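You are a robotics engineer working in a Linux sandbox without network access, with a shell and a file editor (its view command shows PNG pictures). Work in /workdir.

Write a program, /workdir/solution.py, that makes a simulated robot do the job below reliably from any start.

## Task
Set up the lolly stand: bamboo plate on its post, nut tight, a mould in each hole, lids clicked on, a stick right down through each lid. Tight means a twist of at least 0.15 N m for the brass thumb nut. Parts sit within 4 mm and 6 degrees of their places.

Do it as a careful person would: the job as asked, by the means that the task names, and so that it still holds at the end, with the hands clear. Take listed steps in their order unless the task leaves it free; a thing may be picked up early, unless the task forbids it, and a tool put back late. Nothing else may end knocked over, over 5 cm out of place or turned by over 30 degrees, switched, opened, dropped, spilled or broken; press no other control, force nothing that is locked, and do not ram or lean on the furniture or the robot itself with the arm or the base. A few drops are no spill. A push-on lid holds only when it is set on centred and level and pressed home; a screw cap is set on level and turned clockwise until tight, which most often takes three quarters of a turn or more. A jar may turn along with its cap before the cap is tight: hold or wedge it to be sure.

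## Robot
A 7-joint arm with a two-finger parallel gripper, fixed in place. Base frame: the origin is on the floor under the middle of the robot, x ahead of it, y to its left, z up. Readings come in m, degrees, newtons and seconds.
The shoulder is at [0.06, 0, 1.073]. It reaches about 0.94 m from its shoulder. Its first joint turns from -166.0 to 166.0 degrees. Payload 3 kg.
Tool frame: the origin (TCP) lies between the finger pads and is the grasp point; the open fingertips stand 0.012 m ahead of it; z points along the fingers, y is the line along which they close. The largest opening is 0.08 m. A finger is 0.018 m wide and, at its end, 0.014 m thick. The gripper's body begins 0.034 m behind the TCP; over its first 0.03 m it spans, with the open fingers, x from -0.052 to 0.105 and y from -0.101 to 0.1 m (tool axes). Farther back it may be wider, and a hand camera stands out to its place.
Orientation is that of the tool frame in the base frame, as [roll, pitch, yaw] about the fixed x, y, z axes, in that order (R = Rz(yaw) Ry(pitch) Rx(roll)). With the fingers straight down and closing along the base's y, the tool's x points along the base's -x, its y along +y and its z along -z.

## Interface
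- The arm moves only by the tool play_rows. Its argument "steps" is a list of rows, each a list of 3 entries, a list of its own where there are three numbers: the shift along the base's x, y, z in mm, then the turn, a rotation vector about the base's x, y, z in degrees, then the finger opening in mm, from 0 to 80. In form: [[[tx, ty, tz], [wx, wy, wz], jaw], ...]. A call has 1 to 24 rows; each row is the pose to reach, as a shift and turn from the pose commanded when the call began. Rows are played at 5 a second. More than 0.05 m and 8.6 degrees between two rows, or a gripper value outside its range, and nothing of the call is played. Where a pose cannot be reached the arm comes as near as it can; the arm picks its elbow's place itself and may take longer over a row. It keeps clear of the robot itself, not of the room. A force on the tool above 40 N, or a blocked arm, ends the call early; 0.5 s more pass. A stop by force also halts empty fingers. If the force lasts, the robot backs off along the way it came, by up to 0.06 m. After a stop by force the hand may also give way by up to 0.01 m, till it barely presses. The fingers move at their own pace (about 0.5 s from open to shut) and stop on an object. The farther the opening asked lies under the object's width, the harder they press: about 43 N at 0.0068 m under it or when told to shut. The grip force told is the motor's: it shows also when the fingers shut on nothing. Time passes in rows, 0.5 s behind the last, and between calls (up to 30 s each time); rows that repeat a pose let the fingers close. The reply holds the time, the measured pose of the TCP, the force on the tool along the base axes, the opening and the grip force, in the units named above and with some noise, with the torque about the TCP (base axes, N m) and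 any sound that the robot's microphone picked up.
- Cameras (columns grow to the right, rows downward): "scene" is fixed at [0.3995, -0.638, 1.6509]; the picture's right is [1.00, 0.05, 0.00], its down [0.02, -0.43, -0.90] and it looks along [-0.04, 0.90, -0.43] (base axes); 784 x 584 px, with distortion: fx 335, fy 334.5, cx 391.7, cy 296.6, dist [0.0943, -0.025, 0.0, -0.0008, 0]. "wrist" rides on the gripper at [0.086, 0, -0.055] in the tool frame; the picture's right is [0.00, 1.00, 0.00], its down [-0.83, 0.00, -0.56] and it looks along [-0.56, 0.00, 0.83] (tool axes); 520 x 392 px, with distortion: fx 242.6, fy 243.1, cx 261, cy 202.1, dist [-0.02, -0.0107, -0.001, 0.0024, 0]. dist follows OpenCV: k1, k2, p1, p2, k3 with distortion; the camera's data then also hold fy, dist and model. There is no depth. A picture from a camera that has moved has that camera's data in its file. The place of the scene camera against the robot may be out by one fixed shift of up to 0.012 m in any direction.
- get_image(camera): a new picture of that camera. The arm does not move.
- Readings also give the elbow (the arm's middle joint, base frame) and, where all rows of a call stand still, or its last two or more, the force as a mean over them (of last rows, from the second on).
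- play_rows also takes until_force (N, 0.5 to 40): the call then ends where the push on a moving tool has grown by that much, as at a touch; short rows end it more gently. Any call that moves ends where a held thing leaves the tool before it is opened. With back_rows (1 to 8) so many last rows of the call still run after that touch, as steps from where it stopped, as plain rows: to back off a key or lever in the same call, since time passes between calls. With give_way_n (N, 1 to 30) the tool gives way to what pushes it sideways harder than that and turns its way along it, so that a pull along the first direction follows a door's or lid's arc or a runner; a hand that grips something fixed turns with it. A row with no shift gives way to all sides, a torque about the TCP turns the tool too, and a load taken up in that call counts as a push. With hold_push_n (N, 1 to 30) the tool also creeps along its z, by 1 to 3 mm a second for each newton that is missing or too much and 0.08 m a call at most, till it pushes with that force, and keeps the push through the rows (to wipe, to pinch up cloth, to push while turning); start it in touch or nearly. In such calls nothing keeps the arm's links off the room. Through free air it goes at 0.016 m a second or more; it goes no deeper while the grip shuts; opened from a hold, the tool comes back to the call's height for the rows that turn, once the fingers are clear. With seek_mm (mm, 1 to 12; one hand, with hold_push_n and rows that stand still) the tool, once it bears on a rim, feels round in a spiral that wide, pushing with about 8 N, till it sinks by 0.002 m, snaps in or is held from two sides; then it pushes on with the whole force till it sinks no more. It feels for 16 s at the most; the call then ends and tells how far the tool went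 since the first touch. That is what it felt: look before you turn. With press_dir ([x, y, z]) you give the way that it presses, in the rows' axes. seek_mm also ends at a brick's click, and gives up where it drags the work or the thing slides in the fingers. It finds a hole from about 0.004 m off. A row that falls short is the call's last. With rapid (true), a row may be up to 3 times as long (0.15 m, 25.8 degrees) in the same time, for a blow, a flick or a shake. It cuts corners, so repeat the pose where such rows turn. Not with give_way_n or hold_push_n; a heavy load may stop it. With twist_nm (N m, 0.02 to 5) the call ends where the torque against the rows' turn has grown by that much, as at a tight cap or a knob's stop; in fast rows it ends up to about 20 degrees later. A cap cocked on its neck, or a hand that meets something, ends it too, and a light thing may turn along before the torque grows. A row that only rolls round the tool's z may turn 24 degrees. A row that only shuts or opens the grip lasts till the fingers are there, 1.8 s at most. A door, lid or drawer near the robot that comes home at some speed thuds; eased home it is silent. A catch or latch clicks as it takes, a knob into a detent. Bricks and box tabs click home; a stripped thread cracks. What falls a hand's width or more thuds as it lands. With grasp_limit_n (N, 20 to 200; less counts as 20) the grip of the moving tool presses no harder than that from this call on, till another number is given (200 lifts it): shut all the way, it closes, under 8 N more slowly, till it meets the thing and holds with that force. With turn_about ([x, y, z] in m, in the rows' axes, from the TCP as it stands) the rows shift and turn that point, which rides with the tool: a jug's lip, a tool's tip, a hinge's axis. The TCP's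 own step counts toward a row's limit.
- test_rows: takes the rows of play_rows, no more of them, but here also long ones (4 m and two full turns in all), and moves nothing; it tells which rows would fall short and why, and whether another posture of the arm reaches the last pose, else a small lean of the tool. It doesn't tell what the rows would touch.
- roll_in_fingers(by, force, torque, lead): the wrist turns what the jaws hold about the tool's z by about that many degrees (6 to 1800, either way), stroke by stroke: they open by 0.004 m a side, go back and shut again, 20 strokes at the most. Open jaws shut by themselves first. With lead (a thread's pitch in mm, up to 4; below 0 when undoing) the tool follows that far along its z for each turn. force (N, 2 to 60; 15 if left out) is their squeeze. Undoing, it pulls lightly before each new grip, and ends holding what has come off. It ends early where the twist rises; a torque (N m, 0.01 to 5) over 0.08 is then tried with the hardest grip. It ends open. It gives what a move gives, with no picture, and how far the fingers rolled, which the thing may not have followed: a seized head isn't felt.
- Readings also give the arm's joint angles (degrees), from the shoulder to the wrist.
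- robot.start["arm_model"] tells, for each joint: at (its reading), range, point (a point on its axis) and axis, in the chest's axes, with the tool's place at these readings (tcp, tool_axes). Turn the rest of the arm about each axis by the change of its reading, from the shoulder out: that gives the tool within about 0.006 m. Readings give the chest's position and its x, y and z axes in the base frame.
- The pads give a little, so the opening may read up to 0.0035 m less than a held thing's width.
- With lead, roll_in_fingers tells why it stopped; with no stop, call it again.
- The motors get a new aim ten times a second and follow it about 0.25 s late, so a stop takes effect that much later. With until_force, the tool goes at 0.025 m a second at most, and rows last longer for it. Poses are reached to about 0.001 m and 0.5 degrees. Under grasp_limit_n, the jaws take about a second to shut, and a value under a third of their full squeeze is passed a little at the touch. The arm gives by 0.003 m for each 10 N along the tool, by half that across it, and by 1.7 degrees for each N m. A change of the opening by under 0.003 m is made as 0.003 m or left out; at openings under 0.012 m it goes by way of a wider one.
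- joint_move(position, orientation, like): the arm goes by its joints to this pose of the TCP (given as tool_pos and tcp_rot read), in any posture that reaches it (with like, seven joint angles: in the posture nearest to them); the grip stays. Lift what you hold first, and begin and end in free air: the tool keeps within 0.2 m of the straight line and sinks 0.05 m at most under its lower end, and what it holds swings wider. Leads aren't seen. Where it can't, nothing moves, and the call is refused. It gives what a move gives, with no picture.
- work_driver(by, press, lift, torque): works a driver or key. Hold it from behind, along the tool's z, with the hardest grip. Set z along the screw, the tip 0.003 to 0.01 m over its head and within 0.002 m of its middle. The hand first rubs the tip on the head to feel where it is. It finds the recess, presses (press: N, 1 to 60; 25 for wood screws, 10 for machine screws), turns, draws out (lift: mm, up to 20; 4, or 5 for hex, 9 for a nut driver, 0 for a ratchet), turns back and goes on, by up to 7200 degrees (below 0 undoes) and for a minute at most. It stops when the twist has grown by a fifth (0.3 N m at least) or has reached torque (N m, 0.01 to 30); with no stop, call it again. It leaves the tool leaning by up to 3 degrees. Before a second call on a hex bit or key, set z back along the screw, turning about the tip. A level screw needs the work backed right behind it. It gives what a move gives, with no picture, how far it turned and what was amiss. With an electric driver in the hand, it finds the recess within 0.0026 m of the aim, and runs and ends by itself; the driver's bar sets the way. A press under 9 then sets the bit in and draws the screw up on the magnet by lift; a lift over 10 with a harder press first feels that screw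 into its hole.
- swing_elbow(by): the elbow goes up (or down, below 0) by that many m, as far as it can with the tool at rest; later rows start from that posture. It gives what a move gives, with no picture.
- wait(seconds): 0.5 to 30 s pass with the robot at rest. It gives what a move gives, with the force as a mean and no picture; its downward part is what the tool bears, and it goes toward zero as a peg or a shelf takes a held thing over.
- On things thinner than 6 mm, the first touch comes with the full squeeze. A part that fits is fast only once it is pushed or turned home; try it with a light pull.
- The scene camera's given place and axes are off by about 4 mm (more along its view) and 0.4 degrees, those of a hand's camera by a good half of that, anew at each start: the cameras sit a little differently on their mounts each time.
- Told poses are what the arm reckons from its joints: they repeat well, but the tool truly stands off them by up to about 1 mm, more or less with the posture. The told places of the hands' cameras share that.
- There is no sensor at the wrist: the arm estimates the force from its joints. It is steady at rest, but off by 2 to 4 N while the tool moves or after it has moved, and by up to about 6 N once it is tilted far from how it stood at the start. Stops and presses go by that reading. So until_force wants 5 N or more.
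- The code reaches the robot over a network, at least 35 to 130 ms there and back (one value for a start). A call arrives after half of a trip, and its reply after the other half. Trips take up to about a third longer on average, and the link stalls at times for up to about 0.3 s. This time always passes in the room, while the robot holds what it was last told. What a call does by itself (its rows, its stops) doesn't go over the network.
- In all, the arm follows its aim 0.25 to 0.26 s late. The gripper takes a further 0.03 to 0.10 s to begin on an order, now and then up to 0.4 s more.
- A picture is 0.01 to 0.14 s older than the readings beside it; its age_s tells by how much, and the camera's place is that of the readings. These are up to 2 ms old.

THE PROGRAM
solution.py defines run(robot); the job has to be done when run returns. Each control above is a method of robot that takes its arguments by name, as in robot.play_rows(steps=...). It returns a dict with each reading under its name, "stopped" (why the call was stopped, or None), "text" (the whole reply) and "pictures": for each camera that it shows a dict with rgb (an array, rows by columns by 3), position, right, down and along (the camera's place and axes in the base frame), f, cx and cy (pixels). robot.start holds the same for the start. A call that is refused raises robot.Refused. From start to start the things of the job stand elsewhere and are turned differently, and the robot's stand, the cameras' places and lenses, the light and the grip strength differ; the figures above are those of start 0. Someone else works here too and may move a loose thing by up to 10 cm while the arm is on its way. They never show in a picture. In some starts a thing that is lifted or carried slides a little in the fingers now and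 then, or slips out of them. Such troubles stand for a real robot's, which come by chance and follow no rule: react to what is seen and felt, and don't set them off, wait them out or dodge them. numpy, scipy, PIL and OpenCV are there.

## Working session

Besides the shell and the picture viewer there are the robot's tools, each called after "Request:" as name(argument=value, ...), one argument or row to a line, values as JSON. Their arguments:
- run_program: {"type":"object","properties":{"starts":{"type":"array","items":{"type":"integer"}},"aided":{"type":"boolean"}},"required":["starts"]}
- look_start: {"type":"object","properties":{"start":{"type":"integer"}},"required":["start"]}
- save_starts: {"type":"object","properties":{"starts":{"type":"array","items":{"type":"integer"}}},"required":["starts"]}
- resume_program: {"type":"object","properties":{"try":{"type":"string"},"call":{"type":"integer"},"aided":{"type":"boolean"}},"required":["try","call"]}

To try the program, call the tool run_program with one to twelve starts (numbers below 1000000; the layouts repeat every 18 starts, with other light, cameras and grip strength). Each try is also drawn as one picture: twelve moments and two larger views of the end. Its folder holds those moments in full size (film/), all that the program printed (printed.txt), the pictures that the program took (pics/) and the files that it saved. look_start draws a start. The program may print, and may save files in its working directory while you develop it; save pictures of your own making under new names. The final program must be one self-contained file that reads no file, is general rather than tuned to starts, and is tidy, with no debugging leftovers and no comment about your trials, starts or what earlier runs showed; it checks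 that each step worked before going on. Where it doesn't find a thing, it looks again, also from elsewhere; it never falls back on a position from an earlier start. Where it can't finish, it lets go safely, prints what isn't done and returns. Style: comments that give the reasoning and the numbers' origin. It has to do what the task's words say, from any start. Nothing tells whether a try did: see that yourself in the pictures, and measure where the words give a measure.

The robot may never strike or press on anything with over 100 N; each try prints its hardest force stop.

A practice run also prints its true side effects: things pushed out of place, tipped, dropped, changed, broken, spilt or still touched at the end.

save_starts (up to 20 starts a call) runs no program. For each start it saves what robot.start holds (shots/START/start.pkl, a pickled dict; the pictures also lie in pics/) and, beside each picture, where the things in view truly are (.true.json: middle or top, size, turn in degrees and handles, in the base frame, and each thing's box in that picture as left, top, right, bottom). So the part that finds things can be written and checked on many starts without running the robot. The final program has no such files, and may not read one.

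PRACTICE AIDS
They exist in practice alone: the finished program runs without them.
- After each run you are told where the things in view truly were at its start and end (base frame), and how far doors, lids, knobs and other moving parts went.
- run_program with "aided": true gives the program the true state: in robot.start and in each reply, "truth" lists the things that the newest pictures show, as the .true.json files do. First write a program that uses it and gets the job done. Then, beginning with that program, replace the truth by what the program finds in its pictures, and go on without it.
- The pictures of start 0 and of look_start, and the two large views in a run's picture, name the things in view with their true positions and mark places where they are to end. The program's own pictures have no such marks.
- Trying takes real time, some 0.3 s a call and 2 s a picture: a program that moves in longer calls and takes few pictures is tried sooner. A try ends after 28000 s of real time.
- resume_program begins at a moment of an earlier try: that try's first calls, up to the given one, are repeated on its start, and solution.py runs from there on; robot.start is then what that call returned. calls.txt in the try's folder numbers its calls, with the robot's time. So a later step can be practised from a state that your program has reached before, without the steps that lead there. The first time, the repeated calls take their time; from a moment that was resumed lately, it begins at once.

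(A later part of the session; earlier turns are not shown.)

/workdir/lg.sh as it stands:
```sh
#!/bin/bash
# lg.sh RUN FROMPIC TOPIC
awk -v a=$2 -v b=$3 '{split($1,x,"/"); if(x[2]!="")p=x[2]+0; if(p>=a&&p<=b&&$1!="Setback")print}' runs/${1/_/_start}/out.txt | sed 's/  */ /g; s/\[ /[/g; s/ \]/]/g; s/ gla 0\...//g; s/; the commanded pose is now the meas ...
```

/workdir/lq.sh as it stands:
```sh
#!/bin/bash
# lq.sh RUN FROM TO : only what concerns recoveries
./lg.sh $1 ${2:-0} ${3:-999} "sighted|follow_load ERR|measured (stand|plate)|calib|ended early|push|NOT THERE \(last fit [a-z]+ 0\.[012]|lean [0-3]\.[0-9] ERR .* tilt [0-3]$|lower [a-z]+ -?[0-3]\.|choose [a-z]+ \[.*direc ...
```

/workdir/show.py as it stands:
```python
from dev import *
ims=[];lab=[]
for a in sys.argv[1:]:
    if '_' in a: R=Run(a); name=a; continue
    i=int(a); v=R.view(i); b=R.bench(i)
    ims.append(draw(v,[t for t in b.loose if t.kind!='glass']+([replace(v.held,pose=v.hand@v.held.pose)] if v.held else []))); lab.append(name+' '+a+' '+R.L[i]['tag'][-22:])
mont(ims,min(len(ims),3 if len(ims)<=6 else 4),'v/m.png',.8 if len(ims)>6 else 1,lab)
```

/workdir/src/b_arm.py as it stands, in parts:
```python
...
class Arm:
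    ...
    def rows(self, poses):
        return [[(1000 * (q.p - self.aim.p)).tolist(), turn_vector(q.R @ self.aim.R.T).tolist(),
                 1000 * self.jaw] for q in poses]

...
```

Request:
run_program(
  starts=[1,5,9,12],
  aided=true,
)

```text
start 1: the program ran to its end; ended at 1659 s after 889 calls; force stops 2, the hardest at 56 N; side effects: lolly mould3 on the floor; lolly stick3 is still touched; picture: runs/017_start1/film.png
truly, at the start (base frame, m): lolly stand middle [0.324, 0.559, 0.933], turned -45.0 degrees; bamboo plate middle [0.26, 0.429, 0.904], turned -41.0 degrees; lolly mould middle [0.145, 0.576, 0.939], turned -83.0 degrees; lolly stick middle [0.571, 0.355, 0.967], turned 45.0 degrees; lolly mould middle [0.107, 0.682, 0.939], turned -29.0 degrees; lolly stick middle [0.548, 0.379, 0.967], turned 45.0 degrees; lolly mould middle [0.362, 0.707, 0.939], turned -44.0 degrees; lolly stick middle [0.52, 0.406, 0.967], turned 45.0 degrees; lolly mould middle [0.194, 0.68, 0.939], turned -119.0 degrees; lolly stick middle [0.495, 0.432, 0.967], turned 45.0 degrees; brass thumb nut middle [0.036, 0.627, 0.907], turned 36.0 degrees; slotted lid middle [0.374, 0.307, 0.911], turned -49.0 degrees; slotted lid middle [0.407, 0.21, 0.911], turned -51.0 degrees; slotted lid middle [0.423, 0.36, 0.911], turned -63.0 degrees; slotted lid middle [0.484, 0.288, 0.911], turned -66.0 degrees; dried date middle [0.501, 0.563, 0.915], turned -50.0 degrees
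truly, at the end (base frame, m): lolly stand middle [0.324, 0.559, 0.933], turned -45.0 degrees; bamboo plate middle [0.324, 0.559, 0.95], turned -44.0 degrees; lolly mould middle [0.392, 0.495, 0.949], turned -89.0 degrees; lolly stick middle [0.364, 0.475, 0.983], turned 34.0 degrees; lolly mould middle [0.55, 0.489, 0.917], turned 118.0 degrees; lolly stick middle [0.547, 0.381, 0.966], turned 45.0 degrees; lolly mould middle [0.427, 0.744, 0.917], turned -60.0 degrees; lolly stick middle [0.525, 0.411, 0.966], turned 45.0 degrees; lolly stick middle [0.355, 0.471, 1.1], turned 34.0 degrees; brass thumb nut middle [0.324, 0.559, 0.961], turned 15.0 degrees; slotted lid middle [0.414, 0.316, 0.911], turned 48.0 degrees; slotted lid middle [0.407, 0.21, 0.911], turned -51.0 degrees; slotted lid middle [0.363, 0.475, 1.038], turned -147.0 degrees; slotted lid middle [0.484, 0.288, 0.911], turned -66.0 degrees; dried date middle [0.501, 0.563, 0.915], turned -50.0 degrees; dried date middle [0.516, 0.578, 0.914], turned -43.0 degrees
ne: mould, mould, lid, lid, lid, stick, stick, stick, stick

start 5: the program ran to its end; ended at 1743 s after 894 calls; force stops 1, the hardest at 48 N; side effects: none; picture: runs/017_start5/film.png
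truly, at the start (base frame, m): lolly stand middle [0.472, 0.647, 0.933], turned -44.0 degrees; bamboo plate middle [0.413, 0.517, 0.904], turned -66.0 degrees; lolly mould middle [0.295, 0.693, 0.939], turned -105.0 degrees; lolly stick middle [0.712, 0.426, 0.967], turned 45.0 degrees; lolly mould middle [0.189, 0.81, 0.939], turned 103.0 degrees; lolly stick middle [0.689, 0.449, 0.967], turned 45.0 degrees; lolly mould middle [0.247, 0.742, 0.939], turned 150.0 degrees; lolly stick middle [0.661, 0.477, 0.967], turned 45.0 degrees; lolly mould middle [0.395, 0.81, 0.939], turned -102.0 degrees; lolly stick middle [0.636, 0.502, 0.967], turned 45.0 degrees; brass thumb nut middle [0.229, 0.629, 0.907], turned -102.0 degrees; slotted lid middle [0.515, 0.366, 0.911], turned -43.0 degrees; slotted lid middle [0.579, 0.278, 0.911], turned -41.0 degrees; slotted lid middle [0.577, 0.43, 0.911], turned -36.0 degrees; slotted lid middle [0.63, 0.328, 0.911], turned -61.0 degrees
truly, at the end (base frame, m): lolly stand middle [0.472, 0.647, 0.933], turned -44.0 degrees; bamboo plate middle [0.472, 0.647, 0.95], turned -44.0 degrees; lolly mould middle [0.267, 0.619, 0.918], turned -7.0 degrees; lolly stick middle [0.712, 0.426, 0.967], turned 45.0 degrees; lolly mould middle [0.187, 0.81, 0.939], turned 138.0 degrees; lolly stick middle [0.689, 0.449, 0.967], turned 45.0 degrees; lolly mould middle [0.539, 0.41, 0.918], turned 105.0 degrees; lolly stick middle [0.661, 0.477, 0.967], turned 45.0 degrees; lolly mould middle [0.442, 0.677, 0.951], turned 162.0 degrees; lolly stick middle [0.636, 0.502, 0.967], turned 45.0 degrees; brass thumb nut middle [0.472, 0.647, 0.961], turned -137.0 degrees; slotted lid middle [0.227, 0.633, 0.921], turned -102.0 degrees; slotted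 lid middle [0.579, 0.278, 0.911], turned -41.0 degrees; slotted lid middle [0.454, 0.528, 0.911], turned 57.0 degrees; slotted lid middle [0.579, 0.424, 0.921], turned -91.0 degrees; teaspoon middle [0.746, 0.506, 0.907], turned -37.0 degrees
done: mould, lid, lid, lid, lid, stick, stick, stick, stick

start 9: the program ran to its end; ended at 1722 s after 947 calls; force stops 1, the hardest at 40 N; side effects: lolly mould0 on the floor; picture: runs/017_start9/film.png
truly, at the start (base frame, m): lolly stand middle [0.338, 0.485, 0.933], turned -45.0 degrees; bamboo plate middle [0.271, 0.398, 0.904], turned -52.0 degrees; lolly mould middle [0.216, 0.623, 0.939], turned -26.0 degrees; lolly stick middle [0.606, 0.32, 0.967], turned 45.0 degrees; lolly mould middle [0.138, 0.678, 0.939], turned 118.0 degrees; lolly stick middle [0.583, 0.343, 0.967], turned 45.0 degrees; lolly mould middle [0.388, 0.71, 0.939], turned -16.0 degrees; lolly stick middle [0.555, 0.371, 0.967], turned 45.0 degrees; lolly mould middle [0.187, 0.729, 0.939], turned -23.0 degrees; lolly stick middle [0.53, 0.397, 0.967], turned 45.0 degrees; brass thumb nut middle [0.121, 0.522, 0.907], turned 108.0 degrees; slotted lid middle [0.406, 0.283, 0.911], turned -54.0 degrees; slotted lid middle [0.42, 0.206, 0.911], turned -62.0 degrees; slotted lid middle [0.472, 0.325, 0.911], turned -34.0 degrees; slotted lid middle [0.533, 0.231, 0.911], turned -34.0 degrees
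truly, at the end (base frame, m): lolly stand middle [0.337, 0.485, 0.933], turned -45.0 degrees; bamboo plate middle [0.337, 0.485, 0.95], turned -45.0 degrees; lolly stick middle [0.308, 0.514, 0.977], turned -137.0 degrees; lolly mould middle [0.403, 0.421, 0.949], turned 114.0 degrees; lolly stick middle [0.368, 0.457, 0.976], turned 45.0 degrees; lolly mould middle [0.368, 0.457, 0.949], turned -131.0 degrees; lolly stick middle [0.46, 0.32, 0.901], turned 74.0 degrees; lolly mould middle [0.307, 0.514, 0.949], turned 39.0 degrees; lolly stick middle [0.437, 0.278, 0.901], turned -68.0 degrees; brass thumb nut middle [0.337, 0.485, 0.961], turned 74.0 degrees; slotted lid middle [0.383, 0.359, 0.911], turned -114.0 degrees; slotted lid middle [0.307, 0.514, 0.991], turned -136.0 degrees; slotted lid middle [0.403, 0.421, 0.991], turned 45.0 degrees; slotted lid middle [0.368, 0.457, 0.991], turned 46.0 degrees; drinking glass middle [0.484, 0.64, 0.955], turned -45.0 degrees; dried date middle [0.536, 0.528, 0.915], turned -50.0 degrees
', 0.042) t=1720 cpu=556
Not done: mould, lid, stick, stick

start 12: the program ran to its end; ended at 2573 s after 1364 calls; force stops 0; side effects: none; picture: runs/017_start12/film.png
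truly, at the start (base frame, m): lolly stand middle [0.337, 0.444, 0.933], turned 142.0 degrees; bamboo plate middle [0.238, 0.38, 0.904], turned -47.0 degrees; lolly mould middle [0.188, 0.599, 0.939], turned -35.0 degrees; lolly stick middle [0.571, 0.285, 0.967], turned 45.0 degrees; lolly mould middle [0.158, 0.531, 0.939], turned 103.0 degrees; lolly stick middle [0.548, 0.308, 0.967], turned 45.0 degrees; lolly mould middle [0.251, 0.649, 0.939], turned -178.0 degrees; lolly stick middle [0.52, 0.336, 0.967], turned 45.0 degrees; lolly mould middle [0.077, 0.621, 0.939], turned 77.0 degrees; lolly stick middle [0.495, 0.361, 0.967], turned 45.0 degrees; brass thumb nut middle [0.076, 0.518, 0.907], turned -66.0 degrees; slotted lid middle [0.38, 0.216, 0.911], turned -45.0 degrees; slotted lid middle [0.434, 0.138, 0.911], turned -52.0 degrees; slotted lid middle [0.428, 0.275, 0.911], turned -46.0 degrees; slotted lid middle [0.524, 0.215, 0.911], turned -67.0 degrees; drinking glass middle [0.449, 0.605, 0.955], turned -45.0 degrees
truly, at the end (base frame, m): lolly stand middle [0.34, 0.435, 0.933], turned 142.0 degrees; bamboo plate middle [0.34, 0.435, 0.95], turned -37.0 degrees; lolly mould middle [0.184, 0.478, 0.917], turned -121.0 degrees; lolly stick middle [0.571, 0.285, 0.967], turned 45.0 degrees; lolly mould middle [0.374, 0.41, 0.951], turned -171.0 degrees; lolly stick middle [0.548, 0.308, 0.967], turned 45.0 degrees; lolly mould middle [0.266, 0.492, 0.949], turned 175.0 degrees; lolly stick middle [0.518, 0.329, 0.966], turned 45.0 degrees; lolly mould middle [0.306, 0.461, 0.949], turned 12.0 degrees; lolly stick middle [0.267, 0.492, 0.976], turned 52.0 degrees; brass thumb nut middle [0.34, 0.435, 0.961], turned -136.0 degrees; slotted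 lid middle [0.369, 0.416, 0.992], turned 58.0 degrees; slotted lid middle [0.306, 0.461, 0.991], turned -127.0 degrees; slotted lid middle [0.266, 0.492, 0.991], turned -128.0 degrees; slotted lid middle [0.001, 0.666, 0.911], turned -14.0 degrees; drinking glass middle [0.449, 0.605, 0.955], turned -45.0 degrees
093) t=2572 cpu=772
Not done: lid, lid, stick, stick, stick
```

```bash
cd /workdir; ./lq.sh 017_1 | grep -v '^sighted\|follow_load' | head -150
```

```text
13 survey
 ! the hand met something on its way to the plate 0.97
23 survey
32 OK ('plate', 0.0)
 ! DROP nut row 9 of 29
47 survey
61 lower nut 6.4 [-1.7, -2.4, 2.9]
70 OK ('nut', 0.0)
 ! DROP mould row 2 of 37
81 survey mouF90@0 0.58 mouF95@5 0.51
91 OK ('mould', -0.093)
 ! DROP mould row 2 of 32
102 survey mouF90@0 0.70
104 choose mould F90 [266 710 917] head 192 lean [0 -20 0] at 54 MOVE
106 measured mould 0.83 moved [-5. 13.4 0.] -1.8 lean 90.0 ERR [-0.7 0.3 0.4] tilt 90
106 choose mould F90 [261 724 917] head 193 lean [-10 -20 0] at 69 MOVE
108 measured mould 0.82 moved [0.3 -0.2 0.] 3.2 lean 90.0 ERR [-0.4 0.2 0.4] tilt 90
109 put_down PUT lean 0 hand [-0. 70. 0.]
120 survey mouF90@0 0.68
130 OK ('mould', -0.042)
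 ! no loose mould 0.90
138 survey mouF90@0 0.64
 ! no loose mould 0.19
148 survey mouF85@2 0.66
 ! no loose mould 0.21
158 survey mouF90@0 0.70
 ! no loose mould 0.17
168 survey mouF90@0 0.67
 ! no loose mould 0.18
178 survey mouF90@0 0.64
 ! no loose mould 0.10
188 survey mouF90@0 0.72
 ! no loose mould 0.07
198 survey mouF90@0 0.64
 ! no loose mould 0.08
208 survey mouF90@0 0.66
 ! no loose mould 0.09
 ! DROP lid row 15 of 25
221 survey
231 OK ('lid', -0.093)
 ! DROP lid row 2 of 25
242 survey
 ! the arm fell short of its aim 0.91
258 survey
268 survey
270 measured stick 0.79 moved [-1.8 3.7 0.] -0.2 lean 5.4 ERR [-1. -0.4 0.5] tilt 8
 ! DROP stick row 26 of 34
280 survey stiF8@4 0.75 stiF9@4 0.58
282 measured lid 0.80 moved [6.9 -1.9 0.] -1.4 lean 0.0 ERR [-1.2 0.9 -1.] tilt 11
283 lower stick 92.0 [0.2, -2.1, 3.2]
283 lower stick 92.3 [0.7, -1.2, 3.8]
283 lower stick 91.5 [0.8, -0.3, 2.0]
283 lower stick 80.2 [0.2, 1.4, 1.0]
283 lower stick 92.4 [0.6, 0.2, 2.8]
283 lower stick 92.1 [-0.8, 0.8, 2.0]
283 lower stick 91.1 [1.5, 1.3, 2.8]
283 lower stick 90.6 [-1.2, -1.1, 3.4]
283 lower stick 92.3 [0.5, -1.9, 2.8]
 ! the stick does not find the slot 0.88
291 survey stiF8@4 0.81 stiF8@4 0.78
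293 measured lid 0.84 moved [6.3 -1.4 0.] -11.7 lean 0.0 ERR [-1.2 0.5 -1.] tilt 10
294 lower stick 91.7 [2.0, -1.5, 2.9]
294 lower stick 92.5 [-0.5, 0.2, 6.0]
294 lower stick 87.5 [-1.2, -1.6, 0.7]
294 lower stick 90.8 [0.9, 0.4, 3.4]
294 lower stick 91.9 [-0.2, -0.5, 3.3]
294 feel_in SEEK [-4.8 -2. 2.6]
296 measured stick 0.62 moved [-6.6 1.6 -0.3] -0.2 lean 4.3 ERR [1.2 -2.9 0.2] tilt 7
296 press PRESS
298 measured stick 0.59 moved [-6.4 1.5 -1.] -0.2 lean 3.8 ERR [1.4 -3. -0.5] tilt 7
298 secure DONE False ('stick', -0.093)
 ! it does not go home 0.59
306 survey stiF8@4 0.69 stiF8@4 0.52
306 choose stick F8 [502 433 966] head 150 lean [0 0 0] at 136 DRAG [0 60 0]
308 measured stick 0.82 moved [-1. 1.2 0.9] -11.9 lean 8.2 ERR [-1. 0.8 1.1] tilt 8
308 choose stick F8 [500 434 967] head 197 lean [0 27 0] at 89 direct
310 measured stick 0.74 moved [-1.9 6.1 -1.] 54.9 lean 9.4 ERR [-2.9 6.9 0.1] tilt 8
310 choose stick F9 [499 440 966] head 162 lean [0 11 0] at 119 direct
312 measured stick 0.69 moved [2.4 -7. 1.1] -46.4 lean 8.0 ERR [-0.6 -0.1 1.2] tilt 8
312 choose stick F8 [501 433 967] head 205 lean [0 47 0] at 87 direct
314 measured stick 0.80 moved [-0.5 -0.6 -1.6] 6.2 lean 9.1 ERR [-1. -0.7 -0.4] tilt 8
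314 choose stick F9 [500 433 965] head 211 lean [0 61 0] at 101 direct
316 measured stick 0.87 moved [-0.9 -0.6 0.3] 1.3 lean 9.9 ERR [-2. -1.4 -0.2] tilt 8
316 close_on dz -5.6 open 1.9
319 lower stick 79.1 [-5.0, -2.0, 3.1]
319 lower stick 78.9 [-3.4, -1.8, 2.1]
319 lower stick 79.1 [-4.9, 0.3, 2.1]
319 lower stick 79.1 [-3.4, -2.1, 1.7]
319 lower stick 80.3 [-6.0, -1.2, 0.8]
319 lower stick 80.1 [-3.9, -2.0, 3.5]
319 lower stick 80.2 [-4.2, -2.0, 2.3]
319 lower stick 80.3 [-3.6, -1.6, 1.9]
319 lower stick 80.3 [-3.9, -1.1, 3.9]
 ! the stick does not find the slot 0.00
327 survey stiF8@4 0.72
 ! the part has slipped out of the fingers 0.36
Not done: mould, mould, lid, lid, lid, stick, stick, stick, stick
```

View /workdir/runs/017_start1/film.png

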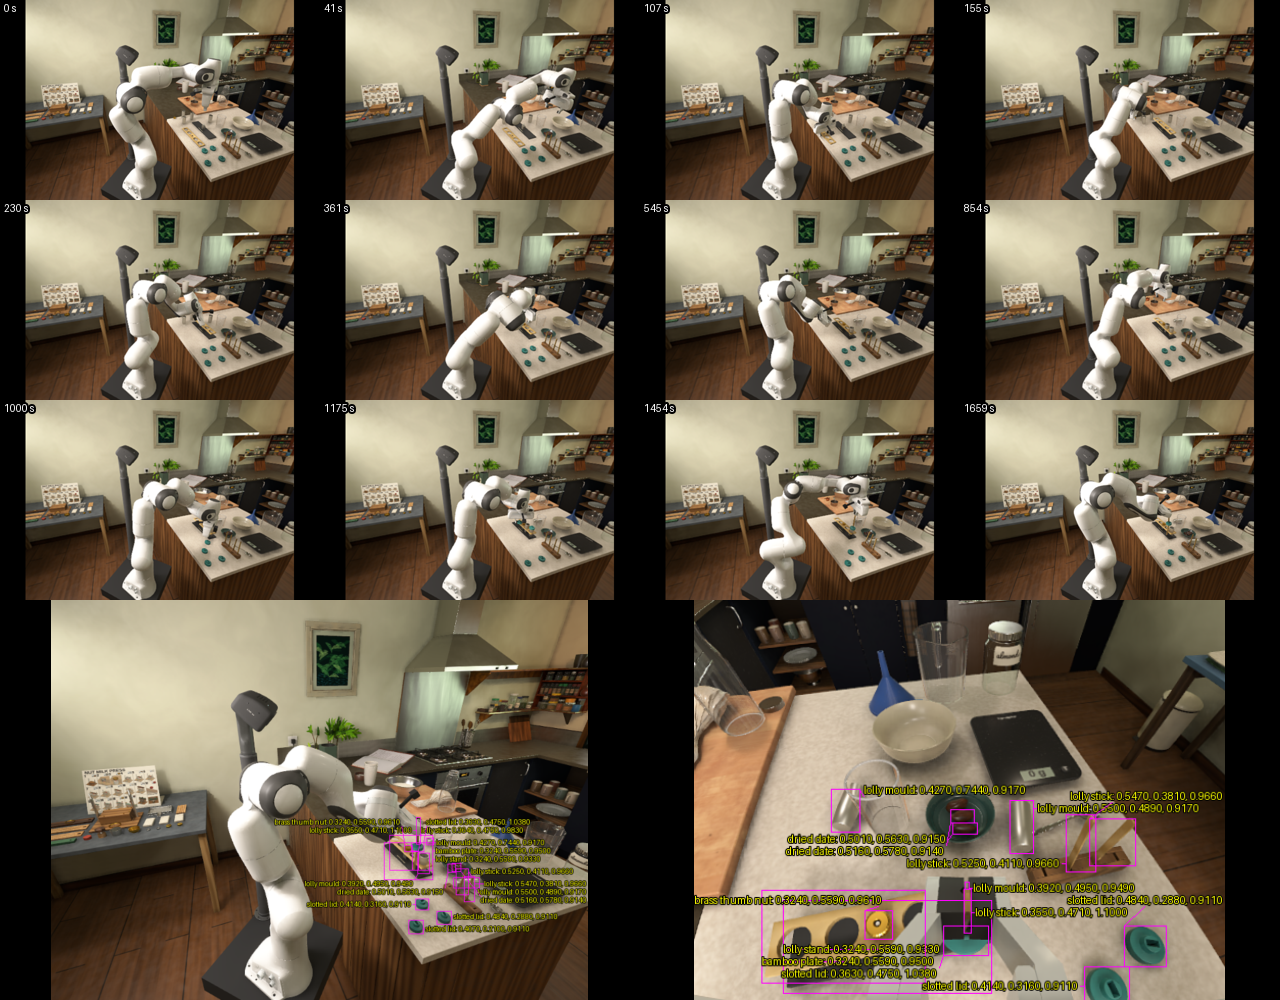

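```bash
cd /workdir && sh(){ sed -E 's/  */ /g; s/, /,/g' | cut -c1-${1:-250}; }; grep -n -B1 -A1 'close_on>feel' runs/017_start1/rows.txt | head -3 | sh; ./lg.sh 017_1 13 16; ./lg.sh 017_1 109 112;  ./lg.sh 017_1 242 270 'sighted'; grep -E 'above 40|blocked|exceed|40 N' runs/017_start*/rows.txt | sh 330
```

```text
35-35 play _asm>fetch>pick>approach>move>_pl {} 2 60.3 [0.2612,0.429,0.9734] [-180.0,0.0,-40.9] [1.4,0.6,1.3] 0.05 0.064 [51.8,-4.7,13.1,139.8,1.5,44.8,-75.3] []
36:36 play _asm>fetch>pick>close_on>feel>_pl {'until_force': 8} 12 63.5 [0.2604,0.429,0.9198] [179.9,-0.1,-40.9] [1.1,0.6,3.5] 0.13 0.064 [51.4,1.6,13.5,141.9,-0.7,36.7,-73.6] stopped in row 12: the force on the tool changed by as much as was asked; 
37-37 play _asm>survey>rise>move>_pl {} 7 65.5 [0.2609,0.4287,1.1704] [-180.0,0.0,-40.9] [0.7,0.4,1.5] 0.05 0.064 [50.5,-16.3,12.9,121.2,3.7,74.7,-77.3] []
30/13 survey pla 0.97 rac 0.89 lid 0.82 lid 0.82 lid 0.79 lid 0.74 nut 0.89 mou 0.88 mou 0.87 mou 0.86 mou 0.85 sti 0.78 sti 0.75 sti 0.63 sti 0.54
30/13 choose plate [260 428 904] head 139 lean [0 0 0] at 13 direct
34/15 measured plate 0.97 moved [-0.3 -0.4 0.] -0.0 lean 0.0 ERR [0.4 -0.4 0.] yaw 0.0 tilt 0
 ! the hand met something on its way to the plate (last fit plate 0.97)
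311/109 sighted 0.75 [0.2 -0. -0.1] open 33.6
314/109 lower mould -0.3 [-2.5, -1.5, 1.8]
316/109 put_down PUT lean 0 hand [-0. 70. 0.]
316/109 choose mould [191 423 939] head 200 lean [0 0 0] at 69 direct
320/111 measured mould 0.83 moved [0.4 0.6 0.] 0.0 lean 0.0 ERR [-0.1 0.3 0.] yaw 0.0 tilt 0
323/111 close_on dz -0.2 open 33.8
324/112 sighted 0.84 [0. -0.3 -0.3] open 33.8
 ! a move ended early (stopped in row 5: the held thing left the tool) (last fit mould 0.84)
623/242 survey rac 0.89 lid 0.93 lid 0.92 lid 0.80 sti 0.78 sti 0.75 sti 0.62 sti 0.49
 ! the lid NOT THERE (last fit lid 0.08)
627/244 choose lid [374 307 911] head 18 lean [0 0 0] at 13 direct
631/246 measured lid 0.95 moved [-0.5 0.2 0.] 2.8 lean 0.0 ERR [-0.1 -0.3 0.] yaw -0.1 tilt 0
634/246 close_on dz -0.6 open 40.7
640/249 follow_load ERR [0. 0.3 -1.] yaw 0.3 tilt 0
640/249 measured mould 0.93 moved [-0.5 -0.7 0.] 0.0 lean 0.0 ERR [0.1 -0.2 0.] yaw 0.0 tilt 0
643/250 follow_load ERR [0.3 0.1 -1.5] yaw 0.3 tilt 0
644/250 lower lid 0.8 [0.0, 0.2, 2.6]
 ! the arm fell short of its aim (last fit lid 0.91)
 ! the arm fell short of its aim (last fit lid 0.91)
663/258 survey rac 0.88 lid 0.93 lid 0.84 sti 0.78 sti 0.66 sti 0.60 sti 0.56
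668/260 follow_load ERR [0.5 -0.2 -4.9] yaw -0.2 tilt 18
 ! the mould NOT THERE (last fit mould 0.16)
685/268 survey rac 0.80 lid 0.89 lid 0.76 sti 0.73 sti 0.52 sti 0.48 sti 0.31
 ! a move ended early (stopped in row 16: the force on the tool passed its limit at 43 N (the readings are from after the stop)) (last fit glass 0.31)
 ! a lid could not be fitted (last fit glass 0.31)
 ! a move ended early (stopped in row 3: the force on the tool passed its limit at 56 N (the readings are from after the stop)) (last fit glass 0.31)
692/268 choose stick [525 406 966] head 45 lean [1 3 0] at 116 direct
696/270 measured stick 0.79 moved [-1.8 3.7 0.] -0.2 lean 5.4 ERR [-1. -0.4 0.5] yaw -0.2 tilt 8
696/270 choose stick [571 354 966] head 45 lean [-1 0 0] at 116 direct
runs/017_start9/rows.txt:760 play _asm>fetch>pick>close_on>feel>_pl {'until_force': 8} 14 1342.7 [0.3999,0.2636,0.9157] [-180.0,-15.0,32.7] [0.7,0.4,-0.4] -0.11 0.0198 [62.2,-7.8,-27.5,159.4,-17.9,13.2,-161.4] stopped in row 14: the force on the tool passed its limit at 40 N (the read []
```

```bash
cd /workdir && cat > rw.sh <<'E'
#!/bin/bash
# rw.sh RUN FROMCALL TOCALL
awk -v a=$2 -v b=$3 '$1>=a&&$1<=b' runs/${1/_/_start}/rows.txt | sed -E 's/  */ /g; s/, /,/g; s/_asm>//; s/>_pl//; s/_ins>//; s/ play / /; s/the force on the tool changed by as much.*; /FELT /; s/ \[\]$//; s/ \{\}//' | cut -c1-${4:-260}
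E
chmod +x rw.sh; ./rw.sh 017_1 643 648; ./rw.sh 017_1 683 692; grep -h 'push>' runs/013_start1/rows.txt | head -4 | sed -E 's/  */ /g; s/, /,/g' | cut -c1-200;  grep -h 'fell short' runs/017_start*/out.txt | sort | uniq -c; grep -h 'met something' runs/01[347]_start*/out.txt | grep '!' | cut -c1-60| sort | uniq -c
```

```text
643 PIC 250 insert
644 insert>lower>feel {'until_force': 6.0} 6 1183.1 [0.3539,0.5288,0.9946] [-179.9,0.0,-64.6] [0.0,0.2,2.6] 0.13 0.0407 [16.0,20.7,48.7,111.1,-18.7,56.3,-41.9] stopped in row 6: FELT th
645 insert>push>feel {'until_force': 25} 8 1185.3 [0.3539,0.53,0.9887] [-179.7,0.1,-64.5] [-2.0,-2.8,19.4] 0.18 0.0409 [16.4,21.4,48.3,111.3,-19.5,55.4,-41.6] ['heard: snap']
646 survey>rise>move 6 1187.2 [0.3538,0.5287,1.1603] [-179.9,-0.1,-64.7] [-0.8,0.6,1.6] 0.11 0.0407 [13.8,11.8,52.0,95.4,-9.6,77.3,-48.0]
647 survey>rise>move 2 1188.2 [0.3539,0.5286,1.1704] [-179.9,-0.1,-64.7] [-1.0,-1.9,0.9] 0.11 0.0407 [14.0,11.8,52.0,94.0,-9.6,78.8,-48.1]
648 survey>travel>move 10 1190.9 [0.4287,0.2973,1.1704] [180.0,-12.0,-115.9] [0.8,1.1,0.4] 0.08 0.0407 [-0.1,-11.2,37.5,112.0,1.2,87.6,-28.0]
683 PIC 267 survey
684 survey>travel>move 7 1271.0 [0.6202,0.3913,1.1697] [179.9,-11.8,-169.8] [1.0,-0.3,1.4] 0.07 0.0409 [-121.0,-51.6,114.0,42.6,49.8,115.6,10.1]
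685 PIC 268 survey
686 insert>two_looks>travel>move 22 1304.5 [0.5253,0.4107,1.069] [-177.4,-7.6,-135.0] [4.5,-3.3,3.3] 0.04 0.0407 [-80.8,-41.7,104.2,92.3,35.3,84.6,-26.1] stopped in row 16: the force on the tool passed its limit at 43 N (the read ['heard: pop']
687 withdraw>put_down>travel>move 22 1305.9 [0.5156,0.4054,1.0727] [-175.7,-7.1,-136.8] [4.0,-4.2,4.4] 0.15 0.0407 [-76.9,-40.9,101.5,95.4,34.0,83.2,-24.1] stopped in row 3: the force on the tool passed its limit at 56 N (the readi
688 withdraw>feel {'until_force': 6.0} 22 1307.0 [0.5162,0.4048,1.0729] [-175.9,-7.2,-136.7] [2.7,-1.3,3.3] 0.07 0.0407 [-77.1,-40.9,101.6,95.3,34.1,83.2,-24.2] stopped in row 2: FELT th
689 withdraw>release>set_jaw 3 1309.3 [0.5163,0.4046,1.073] [-176.1,-7.2,-136.7] [1.5,1.0,1.2] 0.15 0.0517 [-77.1,-40.8,101.6,95.3,34.1,83.3,-24.3]
690 withdraw>release>move 4 1310.7 [0.5141,0.4071,1.1013] [-176.1,-7.2,-136.7] [-1.1,0.2,0.6] 0.03 0.0517 [-77.1,-39.6,100.5,92.3,32.8,86.6,-23.3]
691 withdraw>release>move 2 1311.7 [0.5156,0.4056,1.1032] [-175.9,-6.7,-136.7] [0.7,0.4,3.3] 0.2 0.0517 [-76.8,-39.4,100.1,92.6,32.8,86.1,-23.4]
692 withdraw>rise>move 3 1312.9 [0.516,0.4049,1.15] [-175.9,-6.7,-136.7] [1.6,-2.8,2.1] 0.06 0.0517 [-78.2,-37.7,99.0,86.6,30.9,91.9,-22.4]
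231 play insert>push>feel {'until_force': 30} 10 349.7 [0.3906,0.4938,0.994] [179.9,0.0,-54.7] [1.3,-1.4,6.7] 0.11 0.0401 [30.9,13.9,26.6,113.9,-7.7,53.9,-63.8] stopped in row 10: the force on the too
254 play insert>push>feel {'until_force': 30} 10 380.6 [0.3548,0.5295,0.9922] [179.6,0.2,165.0] [0.5,-0.3,2.9] -0.05 0.0407 [32.8,16.3,29.9,111.8,-10.2,54.0,82.7] stopped in row 10: the force on the t
277 play insert>push>feel {'until_force': 30} 10 410.9 [0.2939,0.589,0.9939] [-179.8,0.3,-64.7] [0.1,-1.5,4.0] 0.17 0.0407 [41.3,21.3,30.0,104.8,-12.4,56.7,-39.0] stopped in row 10: the force on the t
300 play insert>push>feel {'until_force': 30} 10 441.4 [0.2575,0.6257,0.9925] [-179.7,10.4,-74.6] [-2.6,-4.5,28.0] 0.03 0.0407 [40.4,22.4,33.8,107.4,-9.4,45.2,-28.0] ['heard: snap']
      3    ! the arm fell short of its aim (last fit lid 0.80)
      2    ! the arm fell short of its aim (last fit lid 0.89)
      2    ! the arm fell short of its aim (last fit lid 0.90)
      2    ! the arm fell short of its aim (last fit lid 0.91)
      1    ! the arm fell short of its aim (last fit stick 0.95)
      1    ! the arm fell short of its aim (last fit stick 0.96)
      8 Setback with a lid: the arm fell short of its aim
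      2 Setback with a stick: the arm fell short of its aim
      1    ! the hand met something on its way to the lid (last fit 
      1    ! the hand met something on its way to the mould (last fi
      1    ! the hand met something on its way to the plate (last fi
      1    ! the hand met something on its way to the stick (last fi
```

```bash
cd /workdir && ./lg.sh 017_1 16 27 | cut -c1-150; for r in 017_5 017_9; do echo == $r; ./lq.sh $r | grep -v '^sighted\|follow_load\|^[0-9]* survey$' | head -120; done
```

```text
53/23 survey pla 0.98 rac 0.90 lid 0.94 lid 0.94 lid 0.91 lid 0.82 nut 0.89 mou 0.88 mou 0.86 mou 0.86 mou 0.80 sti 0.81 sti 0.71 sti 0.68 sti 0.65
 ! the plate NOT THERE (last fit plate 0.00)
57/25 choose plate [191 423 904] head 142 lean [0 0 0] at 13 direct
61/27 measured plate 0.97 moved [-0. -0.1 0.] -0.2 lean 0.0 ERR [0.5 -0.4 0.] yaw -0.1 tilt 0
64/27 close_on dz -0.1 open 53.8
== 017_5
20 OK ('plate', 0.0)
 ! DROP nut row 9 of 21
52 put_down PUT lean 0 hand [-0. -30. 0.]
 ! the seat cannot be reached with this grip 0.91
70 lower nut 5.5 [-1.4, -1.5, 0.0]
78 OK ('nut', 0.0)
 ! DROP mould row 2 of 24
99 OK ('mould', -0.093)
 ! DROP mould row 2 of 16
120 OK ('mould', -0.042)
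 ! DROP mould row 15 of 25
131 survey mouF90@0 0.90
133 choose mould F90 [339 592 917] head 46 lean [0 -20 0] at 69 MOVE
135 measured mould 0.78 moved [0.7 0.2 0.] 179.9 lean 90.0 ERR [-1.1 0.7 0.4] tilt 90
136 put_down PUT lean 0 hand [-0. 70. 0.]
144 OK ('mould', 0.042)
 ! DROP mould row 2 of 14
155 survey mouF90@0 0.86
157 choose mould F90 [255 792 917] head -8 lean [22 38 0] at 41 MOVE
159 measured mould 0.89 moved [2. -2.6 0.] -0.1 lean 90.0 ERR [-0.2 -1.5 0.4] tilt 90
160 put_down PUT lean 0 hand [-0. -45. 0.]
 ! the plate NOT THERE 0.45
 ! the plate NOT THERE 0.46
 ! the plate NOT THERE 0.46
 ! the plate NOT THERE 0.45
195 put_down PUT lean 0 hand [0. -20. 0.]
 ! DROP lid row 0 of 4
 ! the arm fell short of its aim 0.90
 ! DROP lid row 10 of 27
246 survey lidF0@70 0.95
248 choose lid F0 [324 615 980] head 191 lean [0 0 0] at 13 direct
250 choose lid F1 [325 614 981] head 177 lean [0 1 0] at 13 direct
262 survey lidF90@0 0.67
264 choose lid F90 [396 606 920] head 150 lean [-22 43 0] at 11 MOVE
266 measured lid 0.89 moved [-0.8 -0.2 0.] 0.0 lean 90.0 ERR [-1. 0.4 -0.7] tilt 85
267 lower lid 13.5 [-1.7, -2.4, 0.5]
267 put_down PUT lean 0 hand [-0. -35. 0.]
277 survey lidF90@0 0.56
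 ! the arm fell short of its aim 0.80
 ! the hand met something on its way to the lid 0.93
295 survey lidF3@69 0.79
297 choose lid F3 [562 454 981] head -33 lean [1 -8 0] at 13 direct
299 choose lid F1 [562 454 981] head 32 lean [1 -9 0] at 13 direct
 ! the mould NOT THERE 0.47
 ! the mould NOT THERE 0.42
322 survey lidF90@0 0.55
 ! the mould NOT THERE 0.41
332 survey lidF90@0 0.51
 ! the mould NOT THERE 0.40
334 lower lid 16.0 [-2.6, -0.9, 1.2]
334 put_down PUT lean 0 hand [-0. -10. 0.]
Not done: mould, lid, lid, lid, lid, stick, stick, stick, stick
== 017_9
20 OK ('plate', 0.0)
 ! DROP nut row 7 of 31
43 lower nut 6.0 [-0.2, 2.4, -0.3]
62 OK ('nut', 0.0)
 ! DROP mould row 17 of 37
83 OK ('mould', -0.093)
85 close_on dz 1.0 open 34.3
 ! DROP mould row 27 of 29
99 OK ('mould', -0.042)
 ! DROP mould row 0 of 2
112 survey mouF3@9 0.85
116 OK ('mould', 0.042)
 ! no loose mould 0.92
 ! no loose mould 0.10
 ! no loose mould 0.12
 ! no loose mould 0.09
 ! no loose mould 0.09
 ! DROP lid row 19 of 27
177 OK ('lid', -0.093)
 ! DROP lid row 0 of 4
199 OK ('lid', -0.042)
 ! DROP lid row 7 of 21
212 survey lidF7@3 0.80
214 choose lid F7 [314 432 916] head 53 lean [-7 -31 0] at 16 MOVE
216 measured lid 0.72 moved [-0.4 0.4 0.7] -59.2 lean 15.2 ERR [0.6 2.5 0.9] tilt 15
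216 choose lid F15 [314 432 916] head 235 lean [10 28 0] at 16 MOVE
218 measured lid 0.73 moved [0.7 -1. -1.1] -36.8 lean 15.8 ERR [1.2 1.5 -0.2] tilt 15
218 choose lid F16 [315 431 915] head 37 lean [-5 -20 0] at 14 MOVE
220 measured lid 0.75 moved [-0.6 -0.5 3.9] -13.9 lean 8.1 ERR [0.6 1. 3.7] tilt 15
220 choose lid F8 [314 431 919] head 41 lean [0 -27 0] at 12 MOVE
222 measured lid 0.73 moved [1. 0.7 -2.5] -1.2 lean 12.6 ERR [1.6 1.7 1.2] tilt 15
222 choose lid F13 [315 431 917] head 40 lean [0 -22 0] at 12 MOVE
224 measured lid 0.76 moved [-0.2 0. 0.] -6.1 lean 14.8 ERR [1.4 1.7 1.2] tilt 15
224 choose lid F15 [315 431 917] head 232 lean [-5 41 0] at 12 MOVE
226 measured lid 0.80 moved [-0.2 -0.8 -0.9] -1.5 lean 11.1 ERR [1.2 0.9 0.3] tilt 15
226 choose lid F11 [315 430 916] head 51 lean [4 -25 0] at 13 MOVE
228 measured lid 0.71 moved [0.1 0.1 0.8] 11.6 lean 15.3 ERR [1.3 1. 1.2] tilt 15
228 choose lid F15 [315 431 917] head 44 lean [0 -25 0] at 11 MOVE
230 measured lid 0.72 moved [-0.1 0.4 -0.] 2.0 lean 13.2 ERR [1.2 1.4 1.2] tilt 15
231 put_down PUT lean 0 hand [-0. -30. 0.]
 ! the lid does not come to lie handily 0.25
249 OK ('lid', 0.042)
 ! DROP stick row 3 of 11
259 survey stiF90@0 0.96
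261 choose stick F90 [445 352 905] head 120 lean [0 0 0] at 104 DRAG [30 -51 0]
263 measured stick 0.96 moved [-0.4 0. 0.] 157.0 lean 90.0 ERR [0.2 0.3 0.] tilt 90
 ! the stick had to be drawn clear first 0.96
271 survey stiF90@0 0.98
273 choose stick F90 [445 352 901] head 90 lean [0 0 0] at 105 DRAG [0 -60 0]
275 measured stick 0.96 moved [-0.3 -0. 0.] 0.1 lean 90.0 ERR [0.2 0.6 0.5] tilt 90
 ! the stick had to be drawn clear first 0.96
283 survey stiF90@0 0.96
285 choose stick F90 [445 293 901] head 213 lean [0 15 0] at 116 direct
287 measured stick 0.96 moved [-0.4 -0.3 0.] 0.2 lean 90.0 ERR [0. 0.6 0.5] tilt 90
287 close_on dz -1.2 open 8.6
299 put_down PUT lean 90 hand [-0. 15.6 0.]
 ! DROP stick row 3 of 20
309 survey stiF90@0 0.97 stiF90@0 0.96
311 choose stick F90 [511 349 901] head 120 lean [0 0 0] at 105 DRAG [-51 -29 0]
313 measured stick 0.95 moved [-1.3 0. -0.] -0.0 lean 90.0 ERR [-0.1 1.2 0.5] tilt 90
 ! the stick had to be drawn clear first 0.95
321 survey stiF90@0 0.93 stiF90@0 0.91 stiF48@19 0.59
330 OK ('stick', -0.042)
 ! DROP stick row 0 of 9
341 survey stiF90@0 0.96 stiF90@0 0.93 stiF90@0 0.91 stiF35@35 0.54
343 choose stick F90 [287 393 905] head 55 lean [0 0 0] at 114 direct
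345 measured stick 0.93 moved [0.1 -0.4 0.] 157.1 lean 90.0 ERR [0.7 0.9 0.] tilt 90
345 close_on dz -1.2 open 1.7
348 lower stick 57.0 [-1.3, 0.4, 1.2]
348 lower stick -7.5 [-1.6, 0.1, 0.5]
348 feel_in SEEK [-1.7 -1.8 -7.4]
348 press PRESS
350 OK ('stick', 0.042)
Not done: mould, lid, stick, stick
```

```bash
cd /workdir && for r in 017_12; do echo == $r; ./lq.sh $r | grep -v '^sighted\|follow_load\|^[0-9]* survey$\|measured' | head -120; done; ./lg.sh 017_5 33 56 'sighted' | cut -c1-140;  ./lg.sh 017_5 160 168 'sighted' | cut -c1-140; python show.py 017_5 164 165 >/dev/null
```

```text
== 017_12
18 lower plate 5.9 [-2.5, -1.1, -1.2]
18 feel_in SEEK [-2.1 -5.2 -1.3]
20 press PRESS
22 secure DONE False ('plate', 0.0)
 ! it does not go home 0.96
 ! no loose plate 0.33
42 OK ('plate', 0.0)
 ! DROP nut row 4 of 30
78 survey nutF180@0 0.89
80 choose nut F180 [240 453 907] head 60 lean [0 -35 0] at -2 MOVE
83 put_down PUT lean 90 hand [0. 55. 0.]
83 choose nut F90 [238 381 913] head 7 lean [22 38 0] at 15 MOVE
86 put_down PUT lean 0 hand [-0. -35. 0.]
92 choose nut F167 [237 383 911] head 112 lean [-12 -36 0] at -4 MOVE
 ! the arm does not settle on its aim 0.77
108 lower nut 5.8 [-2.2, -0.6, 2.1]
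117 OK ('nut', 0.0)
 ! DROP mould row 13 of 36
128 survey mouF97@-2 0.81
130 choose mould F97 [258 416 920] head 52 lean [0 -27 0] at 69 MOVE
141 survey mouF90@0 0.81
143 choose mould F90 [171 433 917] head 134 lean [-10 -20 0] at 69 MOVE
146 put_down PUT lean 0 hand [-0. 70. 0.]
154 OK ('mould', -0.093)
 ! DROP mould row 19 of 29
165 survey mouF90@0 0.86 mouF91@5 0.56
167 choose mould F90 [276 365 917] head 56 lean [0 -20 0] at 69 MOVE
178 survey mouF90@0 0.65
188 OK ('mould', -0.042)
 ! DROP mould row 13 of 26
199 survey mouF92@3 0.60
209 OK ('mould', 0.042)
209 choose mould F92 [247 333 921] head 118 lean [0 -28 0] at 65 MOVE
211 choose mould F90 [255 339 917] head 113 lean [0 -20 0] at 69 MOVE
214 put_down PUT lean 0 hand [-0. 70. 0.]
 ! DROP mould row 4 of 28
225 survey mouF94@3 0.61
235 OK ('mould', 0.093)
 ! DROP lid row 20 of 27
 ! the arm fell short of its aim 0.89
274 lower lid 10.3 [-3.5, -0.2, -0.4]
274 put_down PUT lean 0 hand [0. -10. 0.]
 ! DROP lid row 17 of 28
285 survey lidF90@0 0.77
287 choose lid F90 [74 621 920] head 19 lean [0 -25 0] at 9 MOVE
290 lower lid 24.5 [-4.6, -3.9, 4.6]
290 put_down PUT lean 0 hand [-0. 50. 0.]
296 lower lid 6.4 [-2.6, -1.1, 0.7]
296 feel_in SEEK [4. -2.8 0.7]
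298 press PRESS
300 secure DONE False ('lid', -0.042)
 ! it does not go home 0.95
308 survey lidF90@0 0.57
321 survey lidF90@0 0.75
326 choose lid F90 [72 619 920] head 20 lean [0 -40 0] at 11 MOVE
328 choose lid F90 [72 619 920] head 25 lean [0 -40 0] at 11 MOVE
331 lower lid 14.4 [-4.9, -3.2, 4.0]
331 put_down PUT lean 0 hand [-0. 40. 0.]
341 survey lidF86@1 0.69
 ! DROP lid row 3 of 27
354 survey lidF90@0 0.75
364 OK ('lid', 0.042)
364 choose lid F90 [72 625 920] head 19 lean [0 -40 0] at 11 MOVE
366 choose lid F90 [73 625 920] head 24 lean [0 -40 0] at 11 MOVE
 ! DROP lid row 16 of 22
390 survey lidF180@0 0.94
392 choose lid F180 [196 409 911] head 40 lean [0 -30 0] at 0 MOVE
395 put_down PUT lean 90 hand [0. 60. 0.]
395 choose lid F90 [434 138 920] head -0 lean [0 -25 0] at 9 MOVE
398 put_down PUT lean 0 hand [-0. 50. 0.]
408 OK ('lid', 0.093)
 ! DROP stick row 15 of 20
420 survey stiF90@0 0.96 stiF70@99 0.54 stiF76@90 0.52
422 choose stick F90 [129 427 901] head 136 lean [0 25 0] at 117 direct
424 close_on dz -1.5 open 8.7
 ! the arm fell short of its aim 0.96
432 survey stiF8@3 0.64
436 lower stick 59.6 [-5.0, -2.2, 1.0]
436 lower stick 60.0 [-4.4, -2.4, 1.7]
436 lower stick 59.6 [-3.1, -2.7, 0.9]
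436 lower stick 59.5 [-4.4, -2.6, 0.3]
436 lower stick 50.3 [-4.6, -2.9, 0.4]
436 lower stick 58.9 [-3.7, -2.6, 0.2]
436 lower stick 49.9 [-4.3, -2.2, 1.6]
436 lower stick 58.9 [-5.6, -2.5, 0.1]
436 lower stick 47.7 [-5.2, -1.7, 2.2]
 ! the stick does not find the slot 0.82
444 survey stiF8@4 0.52
447 lower stick 43.9 [-5.1, -1.8, 0.7]
447 lower stick 43.9 [-4.1, -3.1, 2.0]
447 lower stick 43.6 [-4.0, -2.2, 1.3]
447 lower stick 43.2 [-4.8, -3.3, 1.5]
447 lower stick 33.3 [-4.4, -1.9, 2.5]
447 lower stick 42.1 [-5.2, -1.8, 0.2]
447 lower stick 41.6 [-4.9, -2.5, 0.7]
447 lower stick 39.9 [-5.6, -1.2, 0.9]
447 lower stick 29.1 [-4.2, -0.9, 0.7]
 ! the stick does not find the slot 0.78
447 put_down PUT lean 90 hand [0. 30.1 0.]
447 choose stick F90 [128 428 901] head 137 lean [0 0 0] at 114 direct
449 close_on dz -0.8 open 8.7
 ! DROP stick row 8 of 44
457 survey stiF90@0 0.97 stiF8@3 0.57 stiF70@93 0.52
459 choose stick F90 [133 438 901] head 137 lean [0 0 0] at 114 direct
461 close_on dz -0.8 open 8.7
 ! the arm fell short of its aim 0.95
469 survey stiF8@3 0.61
469 put_down PUT lean 90 hand [0. 0. 0.]
 ! the seat cannot be reached with this grip 0.30
477 survey stiF90@0 0.97
479 choose stick F90 [133 440 901] head 137 lean [0 45 0] at 118 direct
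481 close_on dz -1.7 open 8.7
486 OK ('stick', 0.093)
Not done: lid, lid, stick, stick, stick
84/33 survey rac 0.83 lid 0.94 lid 0.94 lid 0.94 lid 0.91 nut 0.95 mou 0.88 mou 0.76 mou 0.73 mou 0.66 sti 0.84 sti 0.77 sti 0.76 sti 0.76
89/35 measured plate 0.97 moved [-0.2 -0.9 0.] -0.4 lean 0.0 ERR [-1.6 0.6 0.] yaw -0.5 tilt 0
 ! the nut NOT THERE (last fit nut 0.14)
89/35 choose nut [307 640 907] head 90 lean [0 -30 0] at 16 direct
93/37 measured nut 0.91 moved [1.4 -1. 0.] -126.8 lean 0.0 ERR [-0.8 -0.2 0.5] yaw 0.0 tilt 0
93/37 choose nut [309 639 907] head 93 lean [0 -30 0] at 16 direct
97/39 measured nut 0.92 moved [-0. 0. 0.] 13.6 lean 0.0 ERR [-0.9 -0.2 0.5] yaw 0.0 tilt 0
97/39 choose nut [309 639 907] head 87 lean [0 -30 0] at 16 direct
101/41 measured nut 0.92 moved [-0.1 0. 0.] 39.0 lean 0.0 ERR [-0.9 -0.2 0.5] yaw 0.0 tilt 0
101/41 choose nut [309 639 907] head 86 lean [0 -30 0] at 16 direct
105/43 measured nut 0.92 moved [0.1 -0.3 0.] -64.4 lean 0.0 ERR [-0.8 -0.5 0.5] yaw 0.0 tilt 0
105/43 choose nut [309 639 907] head 81 lean [0 -30 0] at 16 direct
109/45 measured nut 0.91 moved [-0.1 0. 0.] 104.5 lean 0.0 ERR [-1. -0.5 0.5] yaw 0.0 tilt 0
109/45 choose nut [309 639 907] head 86 lean [0 -30 0] at 16 direct
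113/47 measured nut 0.92 moved [0.1 0.2 0.] -76.9 lean 0.0 ERR [-0.9 -0.3 0.5] yaw 0.0 tilt 0
113/47 choose nut [309 639 907] head 89 lean [0 -30 0] at 16 direct
117/49 measured nut 0.92 moved [-0.1 0. 0.] -2.4 lean 0.0 ERR [-0.9 -0.3 0.5] yaw 0.0 tilt 0
120/49 close_on dz -0.3 open 25.5
125/52 follow_load SLID ERR [-1.4 -5.3 0.4] yaw 0.0 tilt 0
125/52 measured plate 0.91 moved [0.2 -1.7 0.] 0.1 lean 0.0 ERR [-1.4 -1.1 0.] yaw -0.4 tilt 0
127/52 lower nut 0.9 [-2.2, -2.2, 1.3]
129/52 put_down PUT lean 0 hand [-0. -30. 0.]
 ! the seat cannot be reached with this grip (last fit plate 0.91)
457/160 lower mould -0.0 [-1.7, -1.8, 0.2]
459/160 put_down PUT lean 0 hand [-0. -45. 0.]
459/160 choose mould [187 808 939] head 80 lean [0 -20 0] at 69 direct
463/162 measured mould 0.64 moved [-0.9 -0. 0.] 0.0 lean 0.0 ERR [-1.7 -1.3 0.] yaw 0.0 tilt 0
466/162 close_on dz 0.3 open 33.9
471/165 follow_load ERR [-0.6 -0.9 0.5] yaw 0.0 tilt 0
 ! the plate NOT THERE (last fit plate 0.45)
```

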